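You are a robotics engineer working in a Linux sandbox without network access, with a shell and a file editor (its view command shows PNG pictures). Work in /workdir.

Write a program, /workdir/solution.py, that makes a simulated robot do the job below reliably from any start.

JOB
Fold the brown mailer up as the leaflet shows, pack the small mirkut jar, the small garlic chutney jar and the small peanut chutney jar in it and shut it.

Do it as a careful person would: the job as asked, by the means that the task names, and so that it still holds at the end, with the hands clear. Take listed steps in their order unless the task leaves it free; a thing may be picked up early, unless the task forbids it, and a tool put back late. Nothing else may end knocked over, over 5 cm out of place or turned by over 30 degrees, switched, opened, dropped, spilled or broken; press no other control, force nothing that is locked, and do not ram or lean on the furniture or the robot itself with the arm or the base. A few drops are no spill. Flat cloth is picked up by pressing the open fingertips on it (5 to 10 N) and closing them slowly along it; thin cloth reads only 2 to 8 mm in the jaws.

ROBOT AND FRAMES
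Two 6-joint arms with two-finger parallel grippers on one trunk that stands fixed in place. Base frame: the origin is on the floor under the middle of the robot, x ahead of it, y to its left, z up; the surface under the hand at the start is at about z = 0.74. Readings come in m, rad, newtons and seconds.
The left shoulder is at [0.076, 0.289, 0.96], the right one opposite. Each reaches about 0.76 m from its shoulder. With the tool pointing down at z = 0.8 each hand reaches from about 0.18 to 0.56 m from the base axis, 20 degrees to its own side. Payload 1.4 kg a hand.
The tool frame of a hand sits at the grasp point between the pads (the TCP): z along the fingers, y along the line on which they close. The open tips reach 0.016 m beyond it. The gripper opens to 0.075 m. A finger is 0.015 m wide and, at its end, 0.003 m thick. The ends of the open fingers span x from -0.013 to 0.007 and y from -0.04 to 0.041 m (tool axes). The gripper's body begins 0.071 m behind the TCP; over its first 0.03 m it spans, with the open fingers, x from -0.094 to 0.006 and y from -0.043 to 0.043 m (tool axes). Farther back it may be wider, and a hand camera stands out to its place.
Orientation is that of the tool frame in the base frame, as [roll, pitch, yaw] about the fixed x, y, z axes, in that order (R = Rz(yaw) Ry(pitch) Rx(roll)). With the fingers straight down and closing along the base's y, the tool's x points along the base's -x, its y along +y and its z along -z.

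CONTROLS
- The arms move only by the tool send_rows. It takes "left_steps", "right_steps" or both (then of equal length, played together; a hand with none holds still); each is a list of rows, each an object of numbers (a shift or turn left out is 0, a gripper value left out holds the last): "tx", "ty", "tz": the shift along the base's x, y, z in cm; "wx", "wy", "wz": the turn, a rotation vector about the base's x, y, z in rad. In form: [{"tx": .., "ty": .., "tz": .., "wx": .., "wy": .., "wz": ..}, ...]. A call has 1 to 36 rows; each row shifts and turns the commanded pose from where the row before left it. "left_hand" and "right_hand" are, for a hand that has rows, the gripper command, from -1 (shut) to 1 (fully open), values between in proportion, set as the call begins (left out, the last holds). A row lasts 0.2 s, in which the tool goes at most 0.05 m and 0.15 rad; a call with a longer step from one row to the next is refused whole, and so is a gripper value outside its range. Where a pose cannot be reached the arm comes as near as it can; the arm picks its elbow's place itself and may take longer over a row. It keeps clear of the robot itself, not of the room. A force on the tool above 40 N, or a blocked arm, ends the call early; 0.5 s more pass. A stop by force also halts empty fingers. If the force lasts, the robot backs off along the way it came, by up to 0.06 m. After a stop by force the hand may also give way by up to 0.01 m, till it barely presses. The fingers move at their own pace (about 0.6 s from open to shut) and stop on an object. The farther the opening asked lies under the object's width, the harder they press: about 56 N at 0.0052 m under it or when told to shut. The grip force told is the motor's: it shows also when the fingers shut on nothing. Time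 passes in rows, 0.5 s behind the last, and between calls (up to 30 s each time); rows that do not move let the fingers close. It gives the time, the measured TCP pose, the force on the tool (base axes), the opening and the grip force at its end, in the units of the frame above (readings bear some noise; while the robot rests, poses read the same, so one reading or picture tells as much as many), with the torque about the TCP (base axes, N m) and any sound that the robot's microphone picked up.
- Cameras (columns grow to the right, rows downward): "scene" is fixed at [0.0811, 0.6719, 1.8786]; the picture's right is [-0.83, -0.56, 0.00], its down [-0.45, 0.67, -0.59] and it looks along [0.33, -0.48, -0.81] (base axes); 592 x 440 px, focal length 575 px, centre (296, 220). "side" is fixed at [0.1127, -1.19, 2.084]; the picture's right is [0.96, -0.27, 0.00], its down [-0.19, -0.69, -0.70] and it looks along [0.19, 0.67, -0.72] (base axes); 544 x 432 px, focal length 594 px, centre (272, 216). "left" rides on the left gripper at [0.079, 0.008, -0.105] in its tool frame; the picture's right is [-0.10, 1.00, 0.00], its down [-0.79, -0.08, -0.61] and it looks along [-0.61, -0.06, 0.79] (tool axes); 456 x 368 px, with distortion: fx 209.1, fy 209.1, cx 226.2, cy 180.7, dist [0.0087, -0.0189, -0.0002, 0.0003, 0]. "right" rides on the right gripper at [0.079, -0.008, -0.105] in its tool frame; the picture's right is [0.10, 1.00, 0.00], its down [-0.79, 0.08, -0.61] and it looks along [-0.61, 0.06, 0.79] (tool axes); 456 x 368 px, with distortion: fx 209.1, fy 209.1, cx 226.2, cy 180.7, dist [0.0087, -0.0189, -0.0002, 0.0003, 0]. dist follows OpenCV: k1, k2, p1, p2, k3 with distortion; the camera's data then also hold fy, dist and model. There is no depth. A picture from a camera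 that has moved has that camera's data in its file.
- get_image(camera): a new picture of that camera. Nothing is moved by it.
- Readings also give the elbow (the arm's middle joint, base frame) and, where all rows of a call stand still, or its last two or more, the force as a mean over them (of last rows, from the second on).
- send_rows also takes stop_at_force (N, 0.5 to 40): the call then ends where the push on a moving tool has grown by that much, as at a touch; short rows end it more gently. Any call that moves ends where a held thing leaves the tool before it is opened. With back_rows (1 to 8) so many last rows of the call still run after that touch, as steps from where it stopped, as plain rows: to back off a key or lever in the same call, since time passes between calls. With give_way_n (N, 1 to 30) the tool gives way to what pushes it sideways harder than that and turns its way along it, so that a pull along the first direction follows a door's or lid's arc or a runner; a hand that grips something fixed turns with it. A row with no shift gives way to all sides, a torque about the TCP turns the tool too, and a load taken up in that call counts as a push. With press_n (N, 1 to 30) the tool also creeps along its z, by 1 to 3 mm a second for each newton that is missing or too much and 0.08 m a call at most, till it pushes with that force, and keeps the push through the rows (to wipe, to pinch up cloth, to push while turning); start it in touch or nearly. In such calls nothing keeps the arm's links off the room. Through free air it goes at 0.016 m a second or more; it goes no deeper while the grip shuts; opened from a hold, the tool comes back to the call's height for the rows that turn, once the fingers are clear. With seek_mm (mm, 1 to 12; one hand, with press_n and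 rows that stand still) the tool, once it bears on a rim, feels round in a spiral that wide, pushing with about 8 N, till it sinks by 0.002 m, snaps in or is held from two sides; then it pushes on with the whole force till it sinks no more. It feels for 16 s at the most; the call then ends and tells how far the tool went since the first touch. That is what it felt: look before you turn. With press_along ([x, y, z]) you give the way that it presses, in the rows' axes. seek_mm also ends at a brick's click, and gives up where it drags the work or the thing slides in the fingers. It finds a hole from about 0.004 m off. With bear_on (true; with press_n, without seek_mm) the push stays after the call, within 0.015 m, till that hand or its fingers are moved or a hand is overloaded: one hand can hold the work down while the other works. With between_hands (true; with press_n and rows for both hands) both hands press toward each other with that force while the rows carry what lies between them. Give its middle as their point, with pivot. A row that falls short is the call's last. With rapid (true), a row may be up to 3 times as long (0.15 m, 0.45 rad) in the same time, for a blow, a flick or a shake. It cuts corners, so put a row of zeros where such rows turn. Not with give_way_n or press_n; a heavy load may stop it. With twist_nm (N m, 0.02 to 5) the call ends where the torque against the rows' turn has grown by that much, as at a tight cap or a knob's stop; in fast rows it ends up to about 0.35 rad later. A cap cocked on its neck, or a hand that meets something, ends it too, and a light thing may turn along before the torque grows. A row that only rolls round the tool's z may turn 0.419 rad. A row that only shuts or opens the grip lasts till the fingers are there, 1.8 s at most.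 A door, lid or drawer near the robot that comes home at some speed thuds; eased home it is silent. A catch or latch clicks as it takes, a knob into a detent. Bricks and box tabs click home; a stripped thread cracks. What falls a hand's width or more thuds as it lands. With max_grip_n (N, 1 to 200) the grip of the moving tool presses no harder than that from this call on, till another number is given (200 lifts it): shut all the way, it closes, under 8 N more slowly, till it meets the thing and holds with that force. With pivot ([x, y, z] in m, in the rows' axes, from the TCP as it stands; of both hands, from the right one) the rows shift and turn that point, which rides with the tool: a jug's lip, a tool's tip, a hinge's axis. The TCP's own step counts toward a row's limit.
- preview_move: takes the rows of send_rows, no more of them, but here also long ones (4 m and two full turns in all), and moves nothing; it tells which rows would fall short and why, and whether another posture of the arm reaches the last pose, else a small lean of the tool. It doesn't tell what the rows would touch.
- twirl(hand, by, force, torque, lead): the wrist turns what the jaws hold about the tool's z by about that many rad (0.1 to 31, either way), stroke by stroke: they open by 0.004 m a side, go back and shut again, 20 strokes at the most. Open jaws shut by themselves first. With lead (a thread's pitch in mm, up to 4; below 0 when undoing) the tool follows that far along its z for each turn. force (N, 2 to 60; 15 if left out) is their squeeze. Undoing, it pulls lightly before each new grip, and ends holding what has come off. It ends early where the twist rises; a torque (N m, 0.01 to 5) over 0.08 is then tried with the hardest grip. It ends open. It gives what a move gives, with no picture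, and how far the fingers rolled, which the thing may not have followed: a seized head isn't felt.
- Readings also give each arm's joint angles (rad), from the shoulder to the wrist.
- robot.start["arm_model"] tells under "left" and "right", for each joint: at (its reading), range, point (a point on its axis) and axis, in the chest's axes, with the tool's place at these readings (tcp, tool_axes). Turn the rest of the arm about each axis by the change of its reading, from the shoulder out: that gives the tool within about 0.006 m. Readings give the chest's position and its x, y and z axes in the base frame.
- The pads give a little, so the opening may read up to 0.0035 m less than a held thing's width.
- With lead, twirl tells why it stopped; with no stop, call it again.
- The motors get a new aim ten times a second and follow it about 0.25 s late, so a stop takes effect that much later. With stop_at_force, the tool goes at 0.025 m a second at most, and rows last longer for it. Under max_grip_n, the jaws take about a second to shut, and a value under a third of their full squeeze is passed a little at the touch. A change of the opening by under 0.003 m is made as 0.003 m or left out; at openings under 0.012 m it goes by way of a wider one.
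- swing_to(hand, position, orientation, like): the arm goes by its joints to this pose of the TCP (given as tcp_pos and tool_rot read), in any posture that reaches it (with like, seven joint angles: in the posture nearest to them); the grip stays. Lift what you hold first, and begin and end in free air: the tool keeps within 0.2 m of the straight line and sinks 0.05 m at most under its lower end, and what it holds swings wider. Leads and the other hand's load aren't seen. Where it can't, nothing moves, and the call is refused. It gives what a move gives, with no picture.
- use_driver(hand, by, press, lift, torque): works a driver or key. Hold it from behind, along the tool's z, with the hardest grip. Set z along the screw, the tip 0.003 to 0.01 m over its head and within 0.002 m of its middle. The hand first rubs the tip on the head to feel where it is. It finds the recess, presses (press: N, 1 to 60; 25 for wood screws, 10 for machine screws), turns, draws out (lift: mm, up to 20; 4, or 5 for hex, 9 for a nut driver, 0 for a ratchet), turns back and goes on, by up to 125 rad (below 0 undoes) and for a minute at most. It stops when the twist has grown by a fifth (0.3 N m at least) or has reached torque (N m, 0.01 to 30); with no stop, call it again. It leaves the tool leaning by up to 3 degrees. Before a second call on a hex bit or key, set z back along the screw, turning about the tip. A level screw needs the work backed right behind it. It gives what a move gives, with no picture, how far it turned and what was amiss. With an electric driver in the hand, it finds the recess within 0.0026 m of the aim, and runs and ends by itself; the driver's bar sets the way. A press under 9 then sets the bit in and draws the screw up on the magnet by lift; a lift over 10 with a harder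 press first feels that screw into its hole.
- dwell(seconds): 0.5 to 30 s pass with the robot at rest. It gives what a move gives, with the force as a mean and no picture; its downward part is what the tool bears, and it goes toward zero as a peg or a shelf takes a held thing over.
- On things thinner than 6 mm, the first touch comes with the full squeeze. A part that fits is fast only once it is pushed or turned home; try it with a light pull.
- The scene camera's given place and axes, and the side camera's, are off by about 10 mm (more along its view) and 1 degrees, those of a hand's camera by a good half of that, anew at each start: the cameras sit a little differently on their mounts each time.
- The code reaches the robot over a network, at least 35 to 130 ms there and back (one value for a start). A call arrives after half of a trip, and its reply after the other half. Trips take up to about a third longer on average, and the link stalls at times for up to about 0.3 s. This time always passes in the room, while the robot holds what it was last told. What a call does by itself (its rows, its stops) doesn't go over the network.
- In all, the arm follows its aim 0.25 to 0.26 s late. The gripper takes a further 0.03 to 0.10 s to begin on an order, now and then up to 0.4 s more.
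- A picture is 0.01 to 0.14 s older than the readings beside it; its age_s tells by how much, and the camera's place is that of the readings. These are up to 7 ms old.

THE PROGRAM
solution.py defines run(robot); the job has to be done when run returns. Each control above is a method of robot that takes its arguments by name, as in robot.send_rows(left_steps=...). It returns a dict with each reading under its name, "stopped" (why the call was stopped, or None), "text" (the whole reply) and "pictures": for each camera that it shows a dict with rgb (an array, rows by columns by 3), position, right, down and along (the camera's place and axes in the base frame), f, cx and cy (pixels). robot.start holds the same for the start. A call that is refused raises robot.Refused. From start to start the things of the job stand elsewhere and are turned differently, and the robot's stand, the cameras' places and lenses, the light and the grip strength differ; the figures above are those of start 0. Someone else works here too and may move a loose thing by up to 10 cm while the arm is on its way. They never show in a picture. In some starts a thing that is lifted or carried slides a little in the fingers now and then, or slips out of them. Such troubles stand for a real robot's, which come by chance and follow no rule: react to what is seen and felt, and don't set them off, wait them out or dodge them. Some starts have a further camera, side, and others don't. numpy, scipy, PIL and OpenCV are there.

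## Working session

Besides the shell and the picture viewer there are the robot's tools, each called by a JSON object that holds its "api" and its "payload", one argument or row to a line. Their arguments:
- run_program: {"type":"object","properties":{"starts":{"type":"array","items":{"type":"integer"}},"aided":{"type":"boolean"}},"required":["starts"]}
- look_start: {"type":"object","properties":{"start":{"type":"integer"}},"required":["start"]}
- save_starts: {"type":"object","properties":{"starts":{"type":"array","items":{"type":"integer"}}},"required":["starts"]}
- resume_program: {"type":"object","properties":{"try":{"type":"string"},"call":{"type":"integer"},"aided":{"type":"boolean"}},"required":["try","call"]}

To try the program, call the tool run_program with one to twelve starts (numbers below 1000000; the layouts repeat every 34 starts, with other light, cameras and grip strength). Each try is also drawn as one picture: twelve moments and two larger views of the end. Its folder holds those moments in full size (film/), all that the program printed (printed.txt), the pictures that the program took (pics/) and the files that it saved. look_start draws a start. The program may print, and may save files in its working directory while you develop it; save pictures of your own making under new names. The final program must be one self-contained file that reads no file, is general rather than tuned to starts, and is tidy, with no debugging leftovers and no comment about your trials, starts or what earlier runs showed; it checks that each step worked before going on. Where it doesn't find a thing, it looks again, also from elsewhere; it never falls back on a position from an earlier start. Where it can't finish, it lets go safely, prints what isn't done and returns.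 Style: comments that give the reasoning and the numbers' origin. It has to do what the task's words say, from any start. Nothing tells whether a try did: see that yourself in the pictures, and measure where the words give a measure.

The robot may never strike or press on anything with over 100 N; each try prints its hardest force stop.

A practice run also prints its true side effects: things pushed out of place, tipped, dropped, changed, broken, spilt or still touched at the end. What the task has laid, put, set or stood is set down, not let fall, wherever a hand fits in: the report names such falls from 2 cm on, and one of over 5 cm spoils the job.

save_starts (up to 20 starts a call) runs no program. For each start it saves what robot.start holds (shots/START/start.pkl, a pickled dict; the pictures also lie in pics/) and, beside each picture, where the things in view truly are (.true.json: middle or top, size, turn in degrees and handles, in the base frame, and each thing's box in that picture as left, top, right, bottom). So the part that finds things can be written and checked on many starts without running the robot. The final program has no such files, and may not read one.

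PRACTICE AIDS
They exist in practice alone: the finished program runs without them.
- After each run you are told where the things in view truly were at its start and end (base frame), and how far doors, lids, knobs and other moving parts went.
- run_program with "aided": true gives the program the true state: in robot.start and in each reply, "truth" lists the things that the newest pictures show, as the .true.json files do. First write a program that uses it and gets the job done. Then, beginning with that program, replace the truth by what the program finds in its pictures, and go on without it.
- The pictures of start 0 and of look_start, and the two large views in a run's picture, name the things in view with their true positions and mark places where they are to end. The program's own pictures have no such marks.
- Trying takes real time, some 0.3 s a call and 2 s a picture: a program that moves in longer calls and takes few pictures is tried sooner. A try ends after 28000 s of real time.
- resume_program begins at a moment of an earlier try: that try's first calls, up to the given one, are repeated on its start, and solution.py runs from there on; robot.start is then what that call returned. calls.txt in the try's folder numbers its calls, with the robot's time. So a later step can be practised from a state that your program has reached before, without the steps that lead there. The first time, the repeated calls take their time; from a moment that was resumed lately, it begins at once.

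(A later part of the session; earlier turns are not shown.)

```bash
cd /workdir && cat src/e_setup.py src/g_job.py
```

```text
# ---------------------------------------------------------------- calibration

def sign(arm):
    return 1 if arm.side == 'left' else -1


def parked(arm):
    """A high pose beside the work, clear of the other arm."""
    return hand((0.27, sign(arm) * 0.46, 0.97), heading=sign(arm) * 25)


def park(rig, *arms):
    rig.swing({arm: parked(arm) for arm in arms or rig.arms.values()}, hold=1, gaps=dict.fromkeys(arms, MAX_GAP))


def find_blank(rig):
    """The flat blank's pose, to within some centimetres."""
    def best(cameras):
        return max((search_blank(rig.look(camera)) for camera in cameras), key=lambda found: found[1])
    box, share = best([*rig.fixed, 'left'])
    for y in (0.3, 0.05, 0.5):
        if share > 0.55:
            break
        rig.swing({rig.left: hand((0.32, y, 0.97), 0, 12), rig.right: parked(rig.right)}, hold=2)
        box, share = max((box, share), best([*rig.fixed, 'left']), key=lambda found: found[1])
    if share < 0.4:
        raise Unfinished('the flat mailer is not to be seen')
    return box


def viewpoints(arm, box):
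    """Poses from which the hand's camera sees most of the blank, with every joint in
    a different place each time, so that their errors can be told apart."""
    s, shoulder = sign(arm), arm.pivots[0]
    middle = apply(box, mm(30, 0, 0))
    bearing = np.clip(arm.bearing(middle), -50, 50)  # farther round, the arm would meet the trunk
    far = np.clip(np.linalg.norm((middle - shoulder)[:2]), 0.33, 0.47)
    for swing, radius, height, heading, lean, spin in (
            (0, far - 0.06, 0.17, 0, 0, 0), (22, far, 0.10, -70, 15, 0), (12, far + 0.03, 0.09, -30, 35, 70),
            (-3, far + 0.05, 0.10, 0, 25, -60), (-14, far - 0.03, 0.12, 30, 15, 20), (5, far - 0.12, 0.11, -10, 10, 0)):
        point = np.r_[shoulder[:2] + radius * np.array(cs(bearing + s * swing)), TABLE + height]
        yield hand(point, bearing + s * heading, lean, s * spin)


def calibrate_arm(rig, arm, box):
    """Fit the arm's errors to sightings of the blank from several postures.

    Returns the pictures, or None if the sightings are too few or disagree, as they do
    when the blank is moved meanwhile.
    """
    views, arm.sightings = [], []
    for T in viewpoints(arm, box):
        if arm.ease(T) < 0:
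            continue
        try:
            rig.swing({arm: T}, hold=2, gaps={arm: MAX_GAP})
        except Blocked:
            continue
        view = rig.look(arm.side)
        seen, _ = search_blank(view, yaw_of(box) + np.arange(-12, 13, 3))
        sighting = sight_blank(view, box, box @ inverse(seen) @ view.T)
        if sighting:
            view.T = sighting[0]
            views.append(view)
            arm.sightings.append((arm.reading, arm.q, *sighting))
            arm.calibrate()
    park(rig, arm)
    if len(views) < 4:
        return None
    arm.mount = sight_fingers(views, arm.mount)
    return views if arm.calibrate() < 0.005 else None


def calibrate(rig, box):
    """Bring both arms into one frame by the flat blank, which lies near `box`.

    Returns the blank's pose in that frame and the hands' pictures, or None.
    """
    park(rig)
    views = []
    for arm in rig.arms.values():
        more = calibrate_arm(rig, arm, box)
        if more is None:
            return None
        views += more
    # What the errors of both feet have in common is an error of `box`.
    feet = np.array([apply(arm.foot(arm.errors), arm.pivots[0]) for arm in rig.arms.values()])
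    given = np.array([arm.pivots[0] for arm in rig.arms.values()])
    across = feet[0] - feet[1]
    shift = pose(p=(given - feet).mean(0) * [1, 1, 0]) @ about(feet.mean(0), exp(Z * np.arctan2(across[0], across[1])))
    for arm in rig.arms.values():
        arm.sightings = [(reading, q, shift @ seen, weight) for reading, q, seen, weight in arm.sightings]
        arm.calibrate()
    for view in views:
        view.T = shift @ view.T
    return shift @ box, views


# ---------------------------------------------------------------- making room

def paint(polygons):
    """The cells of the map that these polygons cover."""
    canvas = np.zeros(GROUND.shape[:2], 'u1')
    for polygon in polygons:
        cv2.fillPoly(canvas, [(16 * cells(polygon) + 0.5).astype('i')], 1, shift=4)
    return canvas > 0


def distances(free):
    """For each cell, how far it lies inside the free area (below 0: outside)."""
    inside, outside = (cv2.distanceTransform(m.astype('u1'), cv2.DIST_L2, 5) for m in (free, ~free))
    return (inside - outside) * np.float32(CELL)


def clearance(room, poses, points):
    return np.nan_to_num(sample(room, cells([apply(T, points) for T in poses])), nan=-1).min()


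def apart(A, B):
    """The distance between two poses on the table; a radian counts as 0.15 m, the reach of a flap."""
    step = offset(A, B)
    return np.linalg.norm(step[:2]) + 0.15 * abs(step[5])


def stations(way, step=0.03):
    """Poses along a way, `step` apart at most."""
    poses = [way[0]]
    for A, B in zip(way, way[1:]):
        n = int(apart(A, B) / step) + 1
        poses += [blend(A, B, (k + 1) / n) for k in range(n)]
    return poses


# Where both hands reach the folds, as x, y and yaw: the best place, and the least and the most
# that will do. Up to the ears the mailer may lie nearer; later the arms would meet the deck.
EARLY = (0.39, 0.12, 4), (0.335, 0.07, -2), (0.432, 0.145, 13)
LATE = (0.42, 0.12, 3), (0.403, 0.07, -4), (0.438, 0.148, 10)
# What the right hand sweeps low over the table beside the mailer, with 20 mm to spare for its drift.
WORK_AREA = np.array([mm(x, y, 0) for x, y in ((-220, 0), (-220, -315), (60, -315), (130, -270), (130, -175), (310, -175), (310, 0))])


class Table:
    """The free part of the table, as the hands' cameras have seen it."""

    def __init__(self, views, box, tray):
        green = np.max([view.chart(view.green()) for view in views], 0) > 0.6
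        green = cv2.morphologyEx(green.astype('u1'), cv2.MORPH_OPEN, np.ones((3, 3)))
        free = (green > 0) | paint(faces(box, {}) + [apply(tray, TRAY_RIM * 1.1)])
        self.free = cv2.morphologyEx(free.astype('u1'), cv2.MORPH_CLOSE, np.ones((7, 7))) > 0
        self.edge = GROUND[0, np.argmax(green.sum(0) > 20), 0]
        # The blank may hang over the front edge, as far as the robot's deck. The table
        # next to the robot is bare, also where no picture shows it.
        x, y = GROUND[..., 0], GROUND[..., 1]
        self.room = distances(self.free | (x > 0.14) & (x < max(0.4, self.edge + 0.05)) & (y > -0.3))

    def work_place(self, window):
        """The window's best place, as near as the table's edge and, for the flat blank, the leaflet allow."""
        x, y, yaw = window[0]
        x = max(x, self.edge + 0.085)
        while window is EARLY and x > 0.345 and clearance(self.room, [on_table(x, y, yaw)], EDGE_POINTS) < 0.008:
            x -= 0.005
        return on_table(x, y, yaw)

    def blank_way(self, box, goal, tray=None):
        """The way for the flat blank, straight or by one detour, that keeps clearest."""
        room = self.room if tray is None else np.minimum(self.room, distances(~paint([apply(tray, TRAY_RIM)])))
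        ways = [[box, goal]] + [[box, on_table(*blend(box, goal, t)[:2, 3] + [dx, 0], yaw_of(blend(box, goal, u))), goal]
                                for t in (0, 0.5, 1) for u in (0, 0.5, 1) for dx in (0, -0.025, 0.025)]
        return max(ways, key=lambda way: min(clearance(room, stations(way), EDGE_POINTS[::3]), 0.008)
                   - 0.02 * sum(map(apart, way, way[1:])) - 0.001 * len(way))

    def tray_places(self, tray, way, foot):
        """Places for the tray, the nearest first, where it is out of the way of the blank and the
        hands and its jars are in easy reach of the arm whose foot is given."""
        blank = [paint(faces(T, {})) for T in stations(way)]
        table, before = distances(self.free), distances(~blank[0])
        after = np.minimum(distances(~np.any(blank, 0)) - 0.015, distances(~paint([apply(way[-1], WORK_AREA)])))
        rim = np.linspace(TRAY_RIM, np.roll(TRAY_RIM, 1, 0), 4).reshape(-1, 3)
        ends = np.array([mm(82, 0, 0), mm(-82, 0, 0)])
        least = min(0.005, clearance(np.minimum(table, before), [tray], rim))
        steps = np.arange(-0.24, 0.241, 0.015)
        moves = np.stack(np.meshgrid(steps, steps, np.arange(-90, 91, 10)), -1).reshape(-1, 3)
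        for dx, dy, dyaw in moves[np.argsort(np.hypot(*moves.T[:2]) + 0.002 * np.abs(moves[:, 2]))]:
            T = on_table(tray[0, 3] + dx, tray[1, 3] + dy, yaw_of(tray) + dyaw)
            jars = apply(T, ends)
            # A jar has to go into the box at a lean under 28 degrees, with which an arm reaches 0.55 m.
            if (jars[:, 0].min() > min(0.32, apply(tray, ends)[:, 0].min() - 1e-3)
                    and np.linalg.norm((jars - foot)[:, :2], axis=1).max() < 0.54
                    and clearance(after, [T], rim) > 0 and clearance(table, [T], rim) >= least
                    and clearance(np.minimum(table, before), stations([tray, T]), rim) > least - 0.005):
                yield T


# ---------------------------------------------------------------- sliding things

class Handle:
    """How a thing is taken to slide it: tool poses in its frame, the best first, the
    opening on the way there, the opening that holds it, and the push down on it (N)."""

    def __init__(self, grips, open_gap, gap, press):
        self.grips, self.open_gap, self.gap, self.press = grips, open_gap, gap, press

    def choose(self, arms, way):
        """The arm and the grip that serve best for the whole way, or None."""
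        best, choice = 0.03, None
        for rank, grip in enumerate(self.grips):
            for arm in arms:
                worst = 0.35 - 0.15 * rank / len(self.grips)  # more room in the joints than that is no gain
                for T in [raised(way[0], 70), raised(way[-1], 70), *stations(way, 0.12)]:
                    if worst > best:
                        worst = min(worst, arm.ease(T @ grip))
                if worst > best:
                    best, choice = worst, (arm, grip)
        return choice


# Fingertips slip on card as easily as card does on the table, so their corners go into
# the two slots beside one crease, 5.5 mm wide and 36 to 84 mm apart, and spread there.
SLOTS = Handle([hand(mm(0, s * 91.7 - np.sign(heading), 0.6), heading, lean, at=mm(7.3, 0, 16))
                for lean in (30, 22, 38) for s in (1, -1) for heading in (90, -90)], 0.058, MAX_GAP, 6)
# The tray is pinched by its rim, best at a long side, where the friction's lever is short.
RIM = Handle([on_table(0, 0, yaw) @ pose(p=-TABLE * Z) @ hand(mm(x, y, 5), heading, lean, side=side, at=mm(7.3, 0, 16))
              for x, y, yaws in ((0, 58.5, (0, 180)), (41, 58.5, (0, 180)), (-41, 58.5, (0, 180)), (0, 133.5, (90, -90)))
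              for side in (0, 12, -12) for lean in (10, 25, 40) for yaw in yaws for heading in (0, 180)], 0.026, 0, 1)


def slide(rig, arms, handle, plan, place, find, within):
    """Slide the thing at `place` along plan(place) until it is `within` that way's end.

    find(view, place) tells from a picture where it is. Returns its pose.
    """
    for _ in range(5):
        way = plan(place)
        if apart(place, way[-1]) < within:
            break
        # If no grip lasts the whole way, go a part of it.
        while not (choice := handle.choose(arms, way)):
            if apart(way[0], way[-1]) < 0.02:
                raise Unfinished('a thing to be slid is out of reach')
            way = way[:2] if len(way) > 2 else [place, blend(*way, 0.5)]
        arm, grip = choice
        rig.swing({other: parked(other) for other in rig.arms.values()} | {arm: raised(place @ grip, 130)}, gaps={arm: handle.open_gap})
        rig.move({arm: raised(place @ grip, 60)}, speed=0.12)
        rig.settle(arm)
        place = find(rig.look(arm.side), place)
        if apart(place, way[0]) < 0.025:  # else it has been moved meanwhile
            drag(rig, arm, handle, [T @ grip for T in stations([place, *way[1:]])])
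            place = find(rig.look(arm.side), way[-1])
        rig.move({arm: raised(arm.aim, 70)})
        note('slid', arm)
    return place


def drag(rig, arm, handle, path):
    rig.move({arm: raised(path[0], 16)}, speed=0.08)
    rig.settle(arm, within=0.001)
    rig.move({arm: path[0]}, speed=0.04)
    arm.load = np.r_[arm.load[:2], -handle.press]
    rig.move({arm: path[0]}, speed=0.04, hold=1)
    note('down', arm)
    rig.grip({arm: handle.gap}, max_grip_n=45, hold=4)
    note('held', arm)
    for T in path[1:]:
        rig.move({arm: T}, speed=0.07)
        arm.load = np.r_[np.clip(arm.effort[:2], -7, 7), -handle.press]
        note('drag', arm)
    # The wrist is soft about the fingers' axis: turn on by what it has given.
    rig.move({arm: nudged(path[-1], np.r_[np.zeros(5), offset(path[-1], arm.tool)[5]])}, speed=0.05, hold=1)
    end, arm.load = arm.tool, np.zeros(3)
    rig.move({arm: end}, speed=0.05)
    rig.move({arm: [end, raised(end, 70)]}, speed=0.1, hold=1, gaps={arm: handle.open_gap})


def note(tag, *arms):
    pass


# ---------------------------------------------------------------- the job

class Job(Steps):
    """The steps in their order, each checked and tried again if it fell short."""

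    def __init__(self, rig):
        super().__init__(rig)
        self.table = self.tray = self.tray_home = self.views = None
        self.window = EARLY

    def calibrate(self):
        for _ in range(3):
            result = calibrate(self.rig, find_blank(self.rig) if self.box is None else self.box)
            if result:
                self.box, views = result
                return views
            self.box = None
        raise Unfinished('the arms could not be calibrated on the flat mailer')

    def survey(self):
        """Pictures of the table's right part."""
        views = []
        for point, heading, lean in (((0.27, -0.27, 0.98), 0, 0), ((0.42, -0.42, 0.95), 50, 10), ((0.45, -0.12, 0.95), -60, 15)):
            self.rig.swing({self.rig.right: hand(point, heading, lean)}, hold=2)
            views.append(self.rig.look('right'))
        return views

    def slide_tray(self, goal):
        self.tray = slide(self.rig, [self.rig.right], RIM, lambda tray: [tray, goal], self.tray,
                          lambda view, tray: fit_tray([view], tray), 0.014)

    def slide_blank(self):
        goal = self.table.work_place(EARLY)
        self.box = slide(self.rig, self.rig.arms.values(), SLOTS, lambda box: self.table.blank_way(box, goal, self.tray),
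                         self.box, lambda view, box: fit_mailer([view], box, self.angles), 0.012)

    def slide_box(self):
        """Take the mailer by its front wall and bring it back to the work place."""
        goal, front = self.table.work_place(self.window), fold(self.angles)['front']
        wall = Handle([front @ pose(turn(Y, -90), mm(-98.5, y, 1.5)) @ hand((0, 0, 0), spin=spin, side=side)
                       for side in (0, 15, -15, 30, -30) for y in (-30, 30) for spin in (90, -90)], 0.036, 0, 0)
        self.box = slide(self.rig, self.rig.arms.values(), wall, lambda box: [box, goal], self.box,
                         lambda view, box: fit_mailer([view], box, self.angles), 0.015)

    def make_room(self):
        """Slide the tray out of the way and the blank to where both hands reach it."""
        views, right = self.calibrate(), self.rig.right
        more = self.survey()
        self.tray = self.tray_home = find_tray(more)
        if self.tray is None:
            raise Unfinished('the tray with the jars is not to be seen')
        self.table = Table(views + more, self.box, self.tray)
        way = self.table.blank_way(self.box, self.table.work_place(EARLY))
        aside = next(self.table.tray_places(self.tray, way, right.pivots[0]), None)
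        if aside is None:
            raise Unfinished('there is no room to fold the mailer')
        self.slide_tray(aside)
        begin = self.box
        self.slide_blank()
        if apart(begin, self.box) > 0.04:  # the arms' errors differ from place to place
            self.calibrate()

    def back_off(self):
        """Let go, draw the fingers out along their length and lift the hands."""
        rig = self.rig
        for arm in rig.arms.values():
            arm.resync()
        rig.grip({arm: min(arm.gap + 0.02, MAX_GAP) for arm in rig.arms.values()})
        for arm in rig.arms.values():
            out = arm.tool @ pose(p=-0.06 * Z)
            try:
                rig.move({arm: [out, raised(out, np.clip(1000 * (TABLE + 0.16 - out[2, 3]), 0, 120))]}, speed=0.1)
            except Blocked:
                pass

    def locate(self):
        """Look at the mailer with both hands; again from a better place if it has moved far."""
        expected, self.expected = self.expected, {}
        for _ in range(3):
            self.go_home()
            before, self.views = self.box, [self.rig.look(side) for side in self.rig.arms]
            self.box, angles = fit_folds(self.views, self.box, self.angles, expected)
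            if apart(before, self.box) < 0.045:
                break
        self.angles = angles
        for side in self.rig.arms:  # a side wall that stands by itself is locked, with the ears in it
            if angles[side + ' outer'] > 78 and angles[side + ' rim'] + angles[side + ' inner'] > 155:
                angles |= {f'{side} {part}': 90 for part in ('outer', 'rim', 'inner', 'front ear', 'back ear')}

    def recentre(self):
        """Bring the mailer back if it has strayed from where the hands reach it."""
        place, (_, least, most) = np.r_[self.box[:2, 3], yaw_of(self.box)], self.window
        if ((place < least) | (place > most)).any():
            G.tag = 'recentre'
            self.slide_box() if self.angles['front'] > 30 else self.slide_blank()
            self.locate()

    def ensure(self, what, done, step, *args, tries=3):
        """Do a step until it is seen to be done."""
        for _ in range(tries):
            if done():
                return
            try:
                self.recentre()
                G.tag = what
                step(*args)
            except Blocked as reason:
                print('BLOCKED', reason)
                self.back_off()
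            self.locate()
        if not done():
            raise Unfinished(what)

    def bend(self, panel, least, step, *args, tries=3):
        self.ensure(f'{step.__name__} {panel}', lambda: self.angles[panel] >= least, step, *args, tries=tries)

    def fold_up(self):
        pairs = (self.rig.right, self.rig.left), (self.rig.left, self.rig.right)
        self.locate()
        self.bend('front', 35, self.raise_front)
        self.bend('front', 79, self.set_front)
        self.bend('back', 80, self.raise_back)
        for worker, holder in pairs:
            self.bend(worker.side + ' back ear', 68, self.fold_back_ear, worker, holder)
            self.bend(worker.side + ' front ear', 68, self.fold_front_ear, worker, holder)
        self.bend('back', 80, self.nudge_back)
        self.window = LATE
        for worker, holder in pairs:
            self.bend(worker.side + ' outer', 90, self.fold_side, worker, holder)

    def find_jar(self, name):
        """Middle of a jar's lid: from over the tray or, failing that, from all round."""
        arm = self.rig.right
        middle = self.tray[:3, 3]
        self.rig.swing({arm: hand(middle + mm(0, 0, 190), arm.bearing(middle), 12, at=mm(-40, 0, 16))}, hold=2, gaps={arm: MAX_GAP})
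        top = search_jar([self.rig.look(arm.side)], name)
        top = search_jar(self.survey(), name) if top is None else top
        if top is None:
            raise Unfinished(f'the {name} jar is not to be seen')
        return top

    def packed(self, name, y):
        top = fit_jar(self.views, name, apply(self.box, mm(2, y, 47)))
        return top is not None and (np.abs(apply(inverse(self.box), top)[:2]) < (0.04, 0.07)).all()

    def pack(self):
        for name, y in zip(JARS, (48, 0, -48)):
            self.ensure(name, lambda: self.packed(name, y), self.pack_jar, name, y)

    def close_up(self):
        pairs = (self.rig.right, self.rig.left), (self.rig.left, self.rig.right)
        self.bend('tuck', 60, self.fold_tuck, tries=1)
        for worker, holder in pairs:
            self.bend(worker.side + ' wing', 85, self.fold_wing, worker, holder, tries=2)
        self.bend('lid', 83, self.shut, tries=2)

    def tidy(self):
        if apart(self.tray, self.tray_home) > 0.025:
            self.slide_tray(self.tray_home)
        park(self.rig)
```

```bash
cd /workdir && cat src/c_view.py
```

```text
# ---------------------------------------------------------------- pictures

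CELL = 0.005  # maps of the table have x along their rows
GROUND = np.stack(np.broadcast_arrays(np.arange(0, 1.1, CELL)[None], np.arange(-0.7, 0.85, CELL)[:, None], TABLE), -1)


def cells(points):
    return (np.asarray(points)[..., :2] - GROUND[0, 0, :2]) / CELL


def sample(image, uv):
    """Bilinear samples of an image; NaN outside it."""
    grid = uv.reshape(-1, uv.shape[-2], 2).astype('f')
    values = cv2.remap(image, grid[..., 0], grid[..., 1], cv2.INTER_LINEAR,
                       borderMode=cv2.BORDER_CONSTANT, borderValue=(np.nan,) * 3)
    return values.reshape(uv.shape[:-1] + image.shape[2:])


def given_pose(picture):
    axes = np.column_stack([picture['right'], picture['down'], picture['along']])
    return pose(Rotation.from_matrix(axes).as_matrix(), picture['position'])


def peak(response, positions, width):
    """Strength and sub-sample position of each row's highest peak."""
    top = response.max(1)
    near = np.abs(np.arange(response.shape[1]) - response.argmax(1)[:, None]) < width
    weight = np.maximum(response - 0.5 * top[:, None], 0) * near
    return top, (weight * positions).sum(1) / (weight.sum(1) + 1e-9)


# Hues are log(red / green) and log(blue / green), which a change of light hardly alters.
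TABLE_HUE, CARD_HUE, GREY_HUE = (-0.19, -0.17), (0.19, -0.30), (0, 0)


def balanced(rgb):
    """The picture without its camera's colour cast, at the brightness that gives the table a green of 100.

    A cast shifts all hues alike: it is the shift that puts most pixels on the known hues.
    """
    pixels = np.log(rgb[::3, ::3].reshape(-1, 3) + 3)
    pixels = pixels[(pixels.min(1) > np.log(35)) & (pixels.max(1) < np.log(240))]
    hues, step = pixels[:, ::2] - pixels[:, 1:2], 0.01
    counts = np.histogram2d(*hues.T, bins=[np.arange(-0.605, 0.61, step)] * 2)[0]
    counts = cv2.GaussianBlur(counts, (0, 0), 1.5)
    casts = np.arange(-18, 19)
    votes = sum(weight * np.sqrt(counts[np.ix_(casts + 60 + round(r / step), casts + 60 + round(b / step))])
                for (r, b), weight in ((TABLE_HUE, 1), (CARD_HUE, 1), (GREY_HUE, 0.3)))
    cast = casts[list(np.unravel_index(votes.argmax(), votes.shape))] * step
    table = np.linalg.norm(hues - cast - TABLE_HUE, axis=1) < 0.05
    level = np.exp(np.percentile(pixels[table, 1], 65)) if table.any() else 100
    return rgb * (100 / level / np.exp([cast[0], 0, cast[1]])).astype('f')


class View:
    """A picture, freed of cast and distortion, with the best known pose of its camera."""

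    def __init__(self, picture, T):
        self.T = T
        self.K = np.array([[picture['f'], 0, picture['cx']], [0, picture.get('fy', picture['f']), picture['cy']], [0, 0, 1]])
        rgb = cv2.GaussianBlur(picture['rgb'].astype('f'), (0, 0), 0.6)
        if 'dist' in picture:
            maps = cv2.initUndistortRectifyMap(self.K, np.array(picture['dist'], float), None, self.K,
                                               rgb.shape[1::-1], cv2.CV_32FC1)
            rgb = cv2.remap(rgb, *maps, cv2.INTER_LINEAR, borderMode=cv2.BORDER_REPLICATE)
        self.rgb = balanced(rgb)
        red, green, _ = cv2.split(self.rgb)
        # Red less green over brightness hardly depends on the light: about +0.07 on the
        # card, -0.065 on the table, +0.02 on the tray and 0 on the robot.
        self.warmth = (red - green) / (self.rgb.sum(-1) + 15)

    def card(self):
        """1 on card, -1 on the table and on white things, 0 on the dark robot, which may hide either."""
        white = ramp(self.rgb.max(-1), 135, 165) * ramp(self.warmth, 0.055, 0.035)
        return (ramp(self.warmth, 0.02, 0.055) - np.maximum(self.green(), white)).astype('f')

    def robot(self):
        """The dark, colourless hands, and 3 px round them."""
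        low, high = cv2.blur(self.rgb, (3, 3)).min(-1), cv2.blur(self.rgb, (3, 3)).max(-1)
        dark = ((high < 70) & (high - low < 0.16 * high + 2)).astype('u1')
        return cv2.dilate(cv2.morphologyEx(dark, cv2.MORPH_OPEN, np.ones((5, 5))), np.ones((9, 9))) > 0

    def green(self):
        return ramp(self.warmth, -0.014, -0.049).astype('f')

    def lid(self, colour):
        """1 where a pixel has the hue of this jar's lid, 0 elsewhere."""
        red, green, blue = cv2.split(np.log(self.rgb + 3))
        # Glare moves a hue straight toward grey. Wood, the strongest other hue, lies 0.55 from grey.
        direction = np.degrees(np.arctan2(green - blue, red - green))
        return (ramp(np.abs(direction - colour), 13, 8) * ramp(np.hypot(green - blue, red - green), 0.6, 0.8)).astype('f')

    def project(self, points, T=None):
        v = apply(inverse(self.T if T is None else T), points) @ self.K.T
        return np.clip(v[..., :2] / np.maximum(v[..., 2:], 1e-4), -5000, 5000)

    def draw(self, polygons, canvas=None, value=1):
        """The picture of these flat polygons: `value` inside them, 0 elsewhere."""
        canvas = np.zeros(self.warmth.shape, 'u1') if canvas is None else canvas
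        P = self.K @ inverse(self.T)[:3]
        for polygon in polygons:
            v = apply(P, polygon)
            depth = v[:, 2] - 0.02
            if depth.min() < 0:  # cut off what lies behind the camera
                later = np.roll(depth, -1)
                cuts = v + (np.roll(v, -1, 0) - v) * (depth / (depth - later + 1e-12))[:, None]
                v = np.stack([v, cuts], 1)[np.c_[depth > 0, depth * later < 0]]
            if len(v):
                cv2.fillPoly(canvas, [(16 * v[:, :2] / v[:, 2:] + 0.5).astype('i')], value, shift=4)
        return canvas

    def chart(self, image, height=0):
        """An image of this camera as a map of the level `height` over the table; 0 where unseen."""
        return np.nan_to_num(sample(image, self.project(GROUND + height * Z)))

    def across(self, points, tangents, outward, T=None):
        """Pixels of edge points, and unit pixel normals that point to the outward side."""
        uv = self.project(points, T)
        t = self.project(points + 1e-4 * tangents, T) - uv
        n = np.c_[t[:, 1], -t[:, 0]] / (np.linalg.norm(t, axis=1)[:, None] + 1e-12)
        return uv, n * np.sign(((self.project(points + 1e-4 * outward, T) - uv) * n).sum(1))[:, None]


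def search_blank(view, yaws=range(-180, 180, 4)):
    """Pose of the flat blank in one picture and the share of it that matched.

    The picture is drawn as a map of the table, and the die-cut is slid over that map:
    it should cover card, with table all round it.
    """
    half = 66  # 0.33 m either way holds the blank and its margin
    warmth = view.chart(view.warmth)
    card = (ramp(warmth, 0.03, 0.055) * ramp(warmth, 0.14, 0.11)).astype('f')  # redder is wood
    table = ramp(warmth, -0.015, -0.045).astype('f')
    best = (-np.inf, None)
    for yaw in yaws:
        inside = np.zeros((2 * half + 1,) * 2, 'f')
        for panel in PANELS.values():
            corners = (panel.outline @ turn(Z, yaw).T)[:, :2] / CELL + half
            cv2.fillPoly(inside, [np.round(corners * 16).astype('i')], 1, shift=4)
        margin = cv2.dilate(inside, np.ones((9, 9))) - inside
        score = (cv2.filter2D(card, -1, inside - 1.5 * margin, borderType=cv2.BORDER_CONSTANT)
                 + cv2.filter2D(table, -1, margin - 1.5 * inside, borderType=cv2.BORDER_CONSTANT))
        score /= inside.sum() + margin.sum()
        j, i = np.unravel_index(score.argmax(), score.shape)
        if score[j, i] > best[0]:
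            best = (score[j, i], on_table(*GROUND[j, i, :2], yaw))
    return best[1], best[0]


def sight_blank(view, box, T, reaches=(12, 8, 5, 3, 3)):
    """Camera pose from the flat blank's outline, beginning at T.

    Returns the pose and the square root of its information matrix, or None if too
    little of the outline fits. reaches: how many pixels each round searches.
    """
    points, normals = apply(box, EDGE_POINTS), EDGE_NORMALS @ box[:3, :3].T
    # A near edge ends at the card's underside, a far edge at its upper side.
    points[:, 2] -= CARD / 2 * np.sign(((T[:3, 3] - points) * normals).sum(1))
    first, slack = T, np.diag(1 / np.r_[[0.02] * 3, [0.06] * 3] ** 2)
    for reach in reaches:
        uv, n = view.across(points, np.cross(Z, normals), normals, T)
        s = np.arange(-reach - 3, reach + 3.1, 0.5)
        v = sample(view.warmth, uv[:, None] + s[:, None] * n[:, None])
        step = np.where((v[:, :-12] > 0.035) & (v[:, 12:] < -0.025), v[:, 4:-8] - v[:, 8:-4], 0)
        strength, shift = peak(np.nan_to_num(step), s[6:-6], 5)
        ok = strength > 0.025
        if ok.sum() < 70:
            return None
        found = uv + shift[:, None] * n
        for _ in range(4):
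            def misses(x):
                return ((view.project(points[ok], nudged(T, x)) - found[ok]) * n[ok]).sum(1)
            r = misses(np.zeros(6))
            J, w = jacobian(misses, np.zeros(6), r), 1 / (1 + (5 * r / reach) ** 2)
            information = J.T @ (J * w[:, None]) + slack
            T = nudged(T, -np.linalg.solve(information, J.T @ (w * r) + slack @ offset(T, first)))
    if np.mean(np.abs(r) < 1) < 0.75:
        return None
    # Edges are good to about 0.6 px; the joints' play adds some 0.3 mm and 2 mrad.
    spread = 0.36 * np.linalg.inv(information) + np.diag(np.r_[[3e-4] * 3, [2e-3] * 3] ** 2)
    return T, np.linalg.cholesky(np.linalg.inv(spread)).T


def finger_outline():
    """Points, tangents and outward directions of the open fingers' outline (tool frame),
    as the hand's camera sees it: up the pad's slanted edge, over the tip, down the back."""
    corners = np.array([mm(-38.1, 0, -30), mm(-5.9, 0, 16), mm(7.3, 0, 16),
                        mm(7.3, 2.7, 16), mm(7.3, 7.4, -11), mm(7.3, 16.9, -34)]) + MAX_GAP / 2 * Y
    rows = []
    for s in (1, -1):
        c = corners * [1, s, 1]
        for a, b, n, out in zip(c, c[1:], (12, 3, 2, 8, 12), (-s * Y, -s * Y, Z, s * Y, s * Y)):
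            rows += [(a + t * (b - a), unit(b - a), out) for t in np.linspace(0, 1, n + 2)[1:-1]]
    return [np.array(column) for column in zip(*rows)]


def sight_fingers(views, mount):
    """The camera's pose on the tool, from the dark open fingers in its own pictures.

    The mean of several pictures blurs all but the fingers. mount is the given pose,
    which is good to about 5 mm and half a degree.
    """
    view = views[0]
    points, tangents, outward = finger_outline()
    light = np.log(np.mean([v.rgb for v in views], 0).max(-1) + 10)
    soft = cv2.GaussianBlur(light, (0, 0), 1.0)
    shifts = np.stack(np.meshgrid(*[np.arange(-27, 28, 1.5)] * 2), -1).reshape(-1, 1, 2)
    best = (-np.inf, None)
    for closer in np.arange(-0.015, 0.016, 0.003):
        uv, n = view.across(points, tangents, outward, mount @ pose(p=closer * Z))
        contrast = sample(soft, shifts + uv + 2.5 * n) - sample(soft, shifts + uv - 2.5 * n)
        score = np.nansum(np.clip(contrast, -0.3, 0.4), 1)
        if score.max() > best[0]:
            sideways = -shifts[score.argmax(), 0] * (0.125 - closer) / view.K[0, 0]  # fingers at 0.125 m
            best = (score.max(), np.r_[mount[:3, :3] @ np.r_[sideways, closer], 0, 0, 0])
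    x = best[1]
    for reach in (5, 3, 2):
        uv, n = view.across(points, tangents, outward, nudged(mount, x))
        s = np.arange(-reach - 1, reach + 1.1, 0.25)
        v = np.exp(sample(light, uv[:, None] + s[:, None] * n[:, None]))
        strength, shift = peak(np.nan_to_num((v[:, 8:] - v[:, :-8]) / v.mean(1)[:, None]), s[4:-4], 6)
        found, ok = uv + shift[:, None] * n, strength > 0.15
        x = least_squares(lambda x: np.r_[((view.project(points, nudged(mount, x)) - found) * n).sum(1) * ok / 0.4,
                                          x / np.r_[[0.005] * 3, [0.008] * 3]],
                          x, loss='soft_l1', x_scale=1e-3).x
    return nudged(mount, x)



def climb(score, x, steps, rounds=5):
    """The nearest peak of score(x) and its height, by steps along the axes that halve each round."""
    x, best = np.array(x, float), score(x)
    for size in 0.5 ** np.arange(rounds):
        for _ in range(8):
            begin = x
            for step in [*np.diag(steps) * size, *np.diag(steps) * -size, None]:
                step = x - begin if step is None else step  # last, go on along the ridge just found
                while step.any() and (value := score(x + step)) > best:
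                    x, best = x + step, value
            if x is begin:
                break
    return x, best


def cover(views, masks, polygons):
    """The sum of the masks over the pixels that these polygons cover."""
    return sum(cv2.sumElems(cv2.copyTo(mask, view.draw(polygons)))[0] for view, mask in zip(views, masks))


def fit_mailer(views, box, angles):
    """The mailer's pose from its outline, beginning at `box`."""
    masks = [view.card() for view in views]
    x, _ = climb(lambda x: cover(views, masks, faces(on_table(*x), angles)), [*box[:2, 3], yaw_of(box)], [0.016, 0.016, 4], 6)
    return on_table(*x)


class Match:
    """How well a folded mailer matches some views, in pixels: it should cover card and
    nothing else, and the picture should change across those of its borders that are in sight."""
    EDGE, HALF, BASE = 4, 0.025, 0.45

    def __init__(self, views):
        self.views, self.masks, self.changes = views, [view.card() for view in views], []
        for view in views:
            light = np.log(view.rgb + 10)
            gx, gy = (cv2.Sobel(light, -1, *order, scale=1 / 8) for order in ((1, 0), (0, 1)))
            change = cv2.GaussianBlur(np.dstack([(a * b).mean(-1) for a, b in ((gx, gx), (gx, gy), (gy, gy))]), (0, 0), 1.0)
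            self.changes.append(np.where(view.robot()[..., None], np.float32('nan'), change))

    def __call__(self, box, angles):
        frames = box @ np.array(list(fold(angles).values()))
        polygons = [apply(frame, panel.outline) for frame, panel in zip(frames, PANELS.values())]
        score = cover(self.views, self.masks, polygons)
        bends = np.abs([angles[name] for name in PANELS])[BORDERS.owners]
        weights = np.where(BORDERS.creases, ramp(bends, 20, 70), 1)
        used = weights > 0
        owners, weights = BORDERS.owners[used], weights[used]
        points = np.einsum('nij,nj->ni', frames[owners, :3, :3], BORDERS.points[used]) + frames[owners, :3, 3]
        pieces = np.einsum('nij,nj->ni', frames[owners, :3, :3], BORDERS.pieces[used])
        flat = (points - frames[:, None, :3, 3]) @ frames[:, :3, :3] - CARD / 2 * Z  # in each panel's own frame
        for view, change in zip(self.views, self.changes):
            eye = (view.T[:3, 3] - frames[:, None, :3, 3]) @ frames[:, :3, :3] - CARD / 2 * Z
            # A panel hides what lies over 2 mm behind its middle plane.
            k, n = np.nonzero(flat[..., 2] * np.sign(eye[..., 2]) < -0.002)
            a, b = flat[k, n], eye[k, 0]
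            seen = np.ones(len(points), bool)
            seen[n[panel_at(a + (b - a) * (a[:, 2:] / (a - b)[:, 2:])) == k]] = False
            uv = view.project(points[seen])
            du, dv = (view.project(points[seen] + pieces[seen]) - uv).T
            length = np.hypot(du, dv) + 1e-6
            across = np.sqrt(np.abs((sample(change, uv[None])[0] * np.c_[dv * dv, -2 * du * dv, du * du]).sum(1))) / length
            score += self.EDGE * np.nansum(weights[seen] * length * (across / (across + self.HALF) - self.BASE))
        return score


def fit_folds(views, box, angles, expected):
    """The mailer's pose and the angles of its creases after a step.

    box, angles: as they were before; expected: the angles that the step should have changed.
    Other creases that are still flat (0) or locked (90) are taken to have stayed so.
    """
    match = Match(views)
    names = [name for name in PANELS if name in expected or angles[name] not in (0, 90)]
    # The fourth figure after x, y and yaw is a height, which takes up the arms' sag.
    likely = np.array([0] + [(angles | expected)[name] for name in names], float)
    slack = np.array([0.004] + [40 if name in expected else 2 if name == 'lid' else 6 for name in names])
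    # A tilt of the bottom is tried such that the front and back walls keep their directions.
    moves = np.eye(len(likely))
    if 'bottom' in names:
        moves[1, 1:] += [{'back': 1, 'front': -1}.get(name, 0) for name in names]

    def state(x):
        return on_table(*x[:3]), angles | dict(zip(names, (x[3:] @ moves)[1:]))

    def score(x):
        box, found = state(x)
        if not 0 <= found['bottom'] <= max(found['back'], 0) + 1:  # nothing reaches under the table
            return -np.inf
        return match(pose(p=x[3] * Z) @ box, found) - 25 * np.log1p(((x[3:] @ moves - likely) / slack) ** 2).sum()
    steps, results = np.r_[0.008, 0.008, 2, 0.004, [6] * len(names)], []
    for begin in (angles | expected, angles)[:1 + bool(expected)]:
        x = np.r_[box[:2, 3], yaw_of(box), np.linalg.solve(moves.T, [0] + [begin[name] for name in names])]
        x, _ = climb(score, x, np.r_[2 * steps[:3], np.zeros(len(likely))], 3)
        for name in [*expected] * 2:
            trials = np.tile(x, (35, 1))
            trials[1:, 4 + names.index(name)] = np.arange(-20, 116, 4)
            x = max(trials, key=score)
        results.append(climb(score, x, steps, 4))
    return state(max(results, key=lambda result: result[1])[0])


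# ---------------------------------------------------------------- jars and tray

# The jars in the order of the task, each with the direction of its lid's hue from grey:
# red, orange and yellow, like their labels.
JARS = {'mirkut': 13, 'garlic chutney': 58, 'peanut chutney': 80}
JAR_RADIUS, JAR_HEIGHT, TRAY_FLOOR = 0.0235, 0.044, 0.004
RING = np.array([(*cs(angle), 0) for angle in range(0, 360, 20)])
TRAY_RIM = np.array([mm(sx * 123, sy * 48, 14) + mm(*cs(angle + start), 0) * 12
                     for sx, sy, start in ((1, 1, 0), (-1, 1, 90), (-1, -1, 180), (1, -1, 270))
                     for angle in (0, 30, 60, 90)])


def search_jar(views, name):
    """Middle of a standing jar's lid, or None: a disc of its colour that all views put in
    one place at the lid's height, with tray or table round it."""
    def mean(image, radius):
        n = int(radius / CELL)
        disc = cv2.getStructuringElement(cv2.MORPH_ELLIPSE, (2 * n + 1,) * 2).astype('f')
        return cv2.filter2D(image, -1, disc / disc.sum())
    scores = []
    for view in views:
        lid = view.chart(view.lid(JARS[name]), TRAY_FLOOR + JAR_HEIGHT)
        green = view.chart(view.green())
        scores.append((mean(lid, 0.02) - 1.2 * mean(lid, 0.045)) * ramp(mean(green, 0.1), 0.05, 0.2))
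    score = np.clip(scores, 0, None).sum(0)
    j, i = np.unravel_index(score.argmax(), score.shape)
    return GROUND[j, i] + (TRAY_FLOOR + JAR_HEIGHT) * Z if score[j, i] > 0.3 else None


def fit_jar(views, name, top):
    """Middle of a standing jar's lid near `top`, or None if its colour isn't there."""
    masks = [2 * view.lid(JARS[name]) - 1 for view in views]

    def lid(x):  # 9 mm deep
        return [np.r_[x, top[2] - depth] + JAR_RADIUS * RING for depth in (0, 0.0045, 0.009)]
    x, score = climb(lambda x: cover(views, masks, lid(x)), top[:2], [0.012, 0.012])
    return np.r_[x, top[2]] if score > 0.2 * sum(view.draw(lid(x)).sum() for view in views) > 0 else None


def fit_tray(views, tray):
    """The tray's pose from its outline against the table, beginning at `tray`."""
    # The dark fingers and the jars hide the outline: they count for neither side.
    masks = [(np.clip((v.warmth + 0.022) / 0.03, -1, 1) * (v.warmth < 0.05) * ramp(v.rgb.max(-1), 45, 60)).astype('f')
             for v in views]
    x, _ = climb(lambda x: cover(views, masks, [apply(on_table(*x), TRAY_RIM * [1, 1, k]) for k in (0, 0.5, 1)]),
                 [*tray[:2, 3], yaw_of(tray)], [0.016, 0.016, 8])
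    return on_table(*x)


def find_tray(views):
    """The tray's pose, or None. The jars stand in a row along it."""
    lids = np.array([lid for name in JARS if (lid := search_jar(views, name)) is not None])
    if len(lids) < 2:
        return None
    along = np.linalg.svd(lids - lids.mean(0))[2][0]
    return fit_tray(views, on_table(*lids.mean(0)[:2], np.degrees(np.arctan2(along[1], along[0]))))
```

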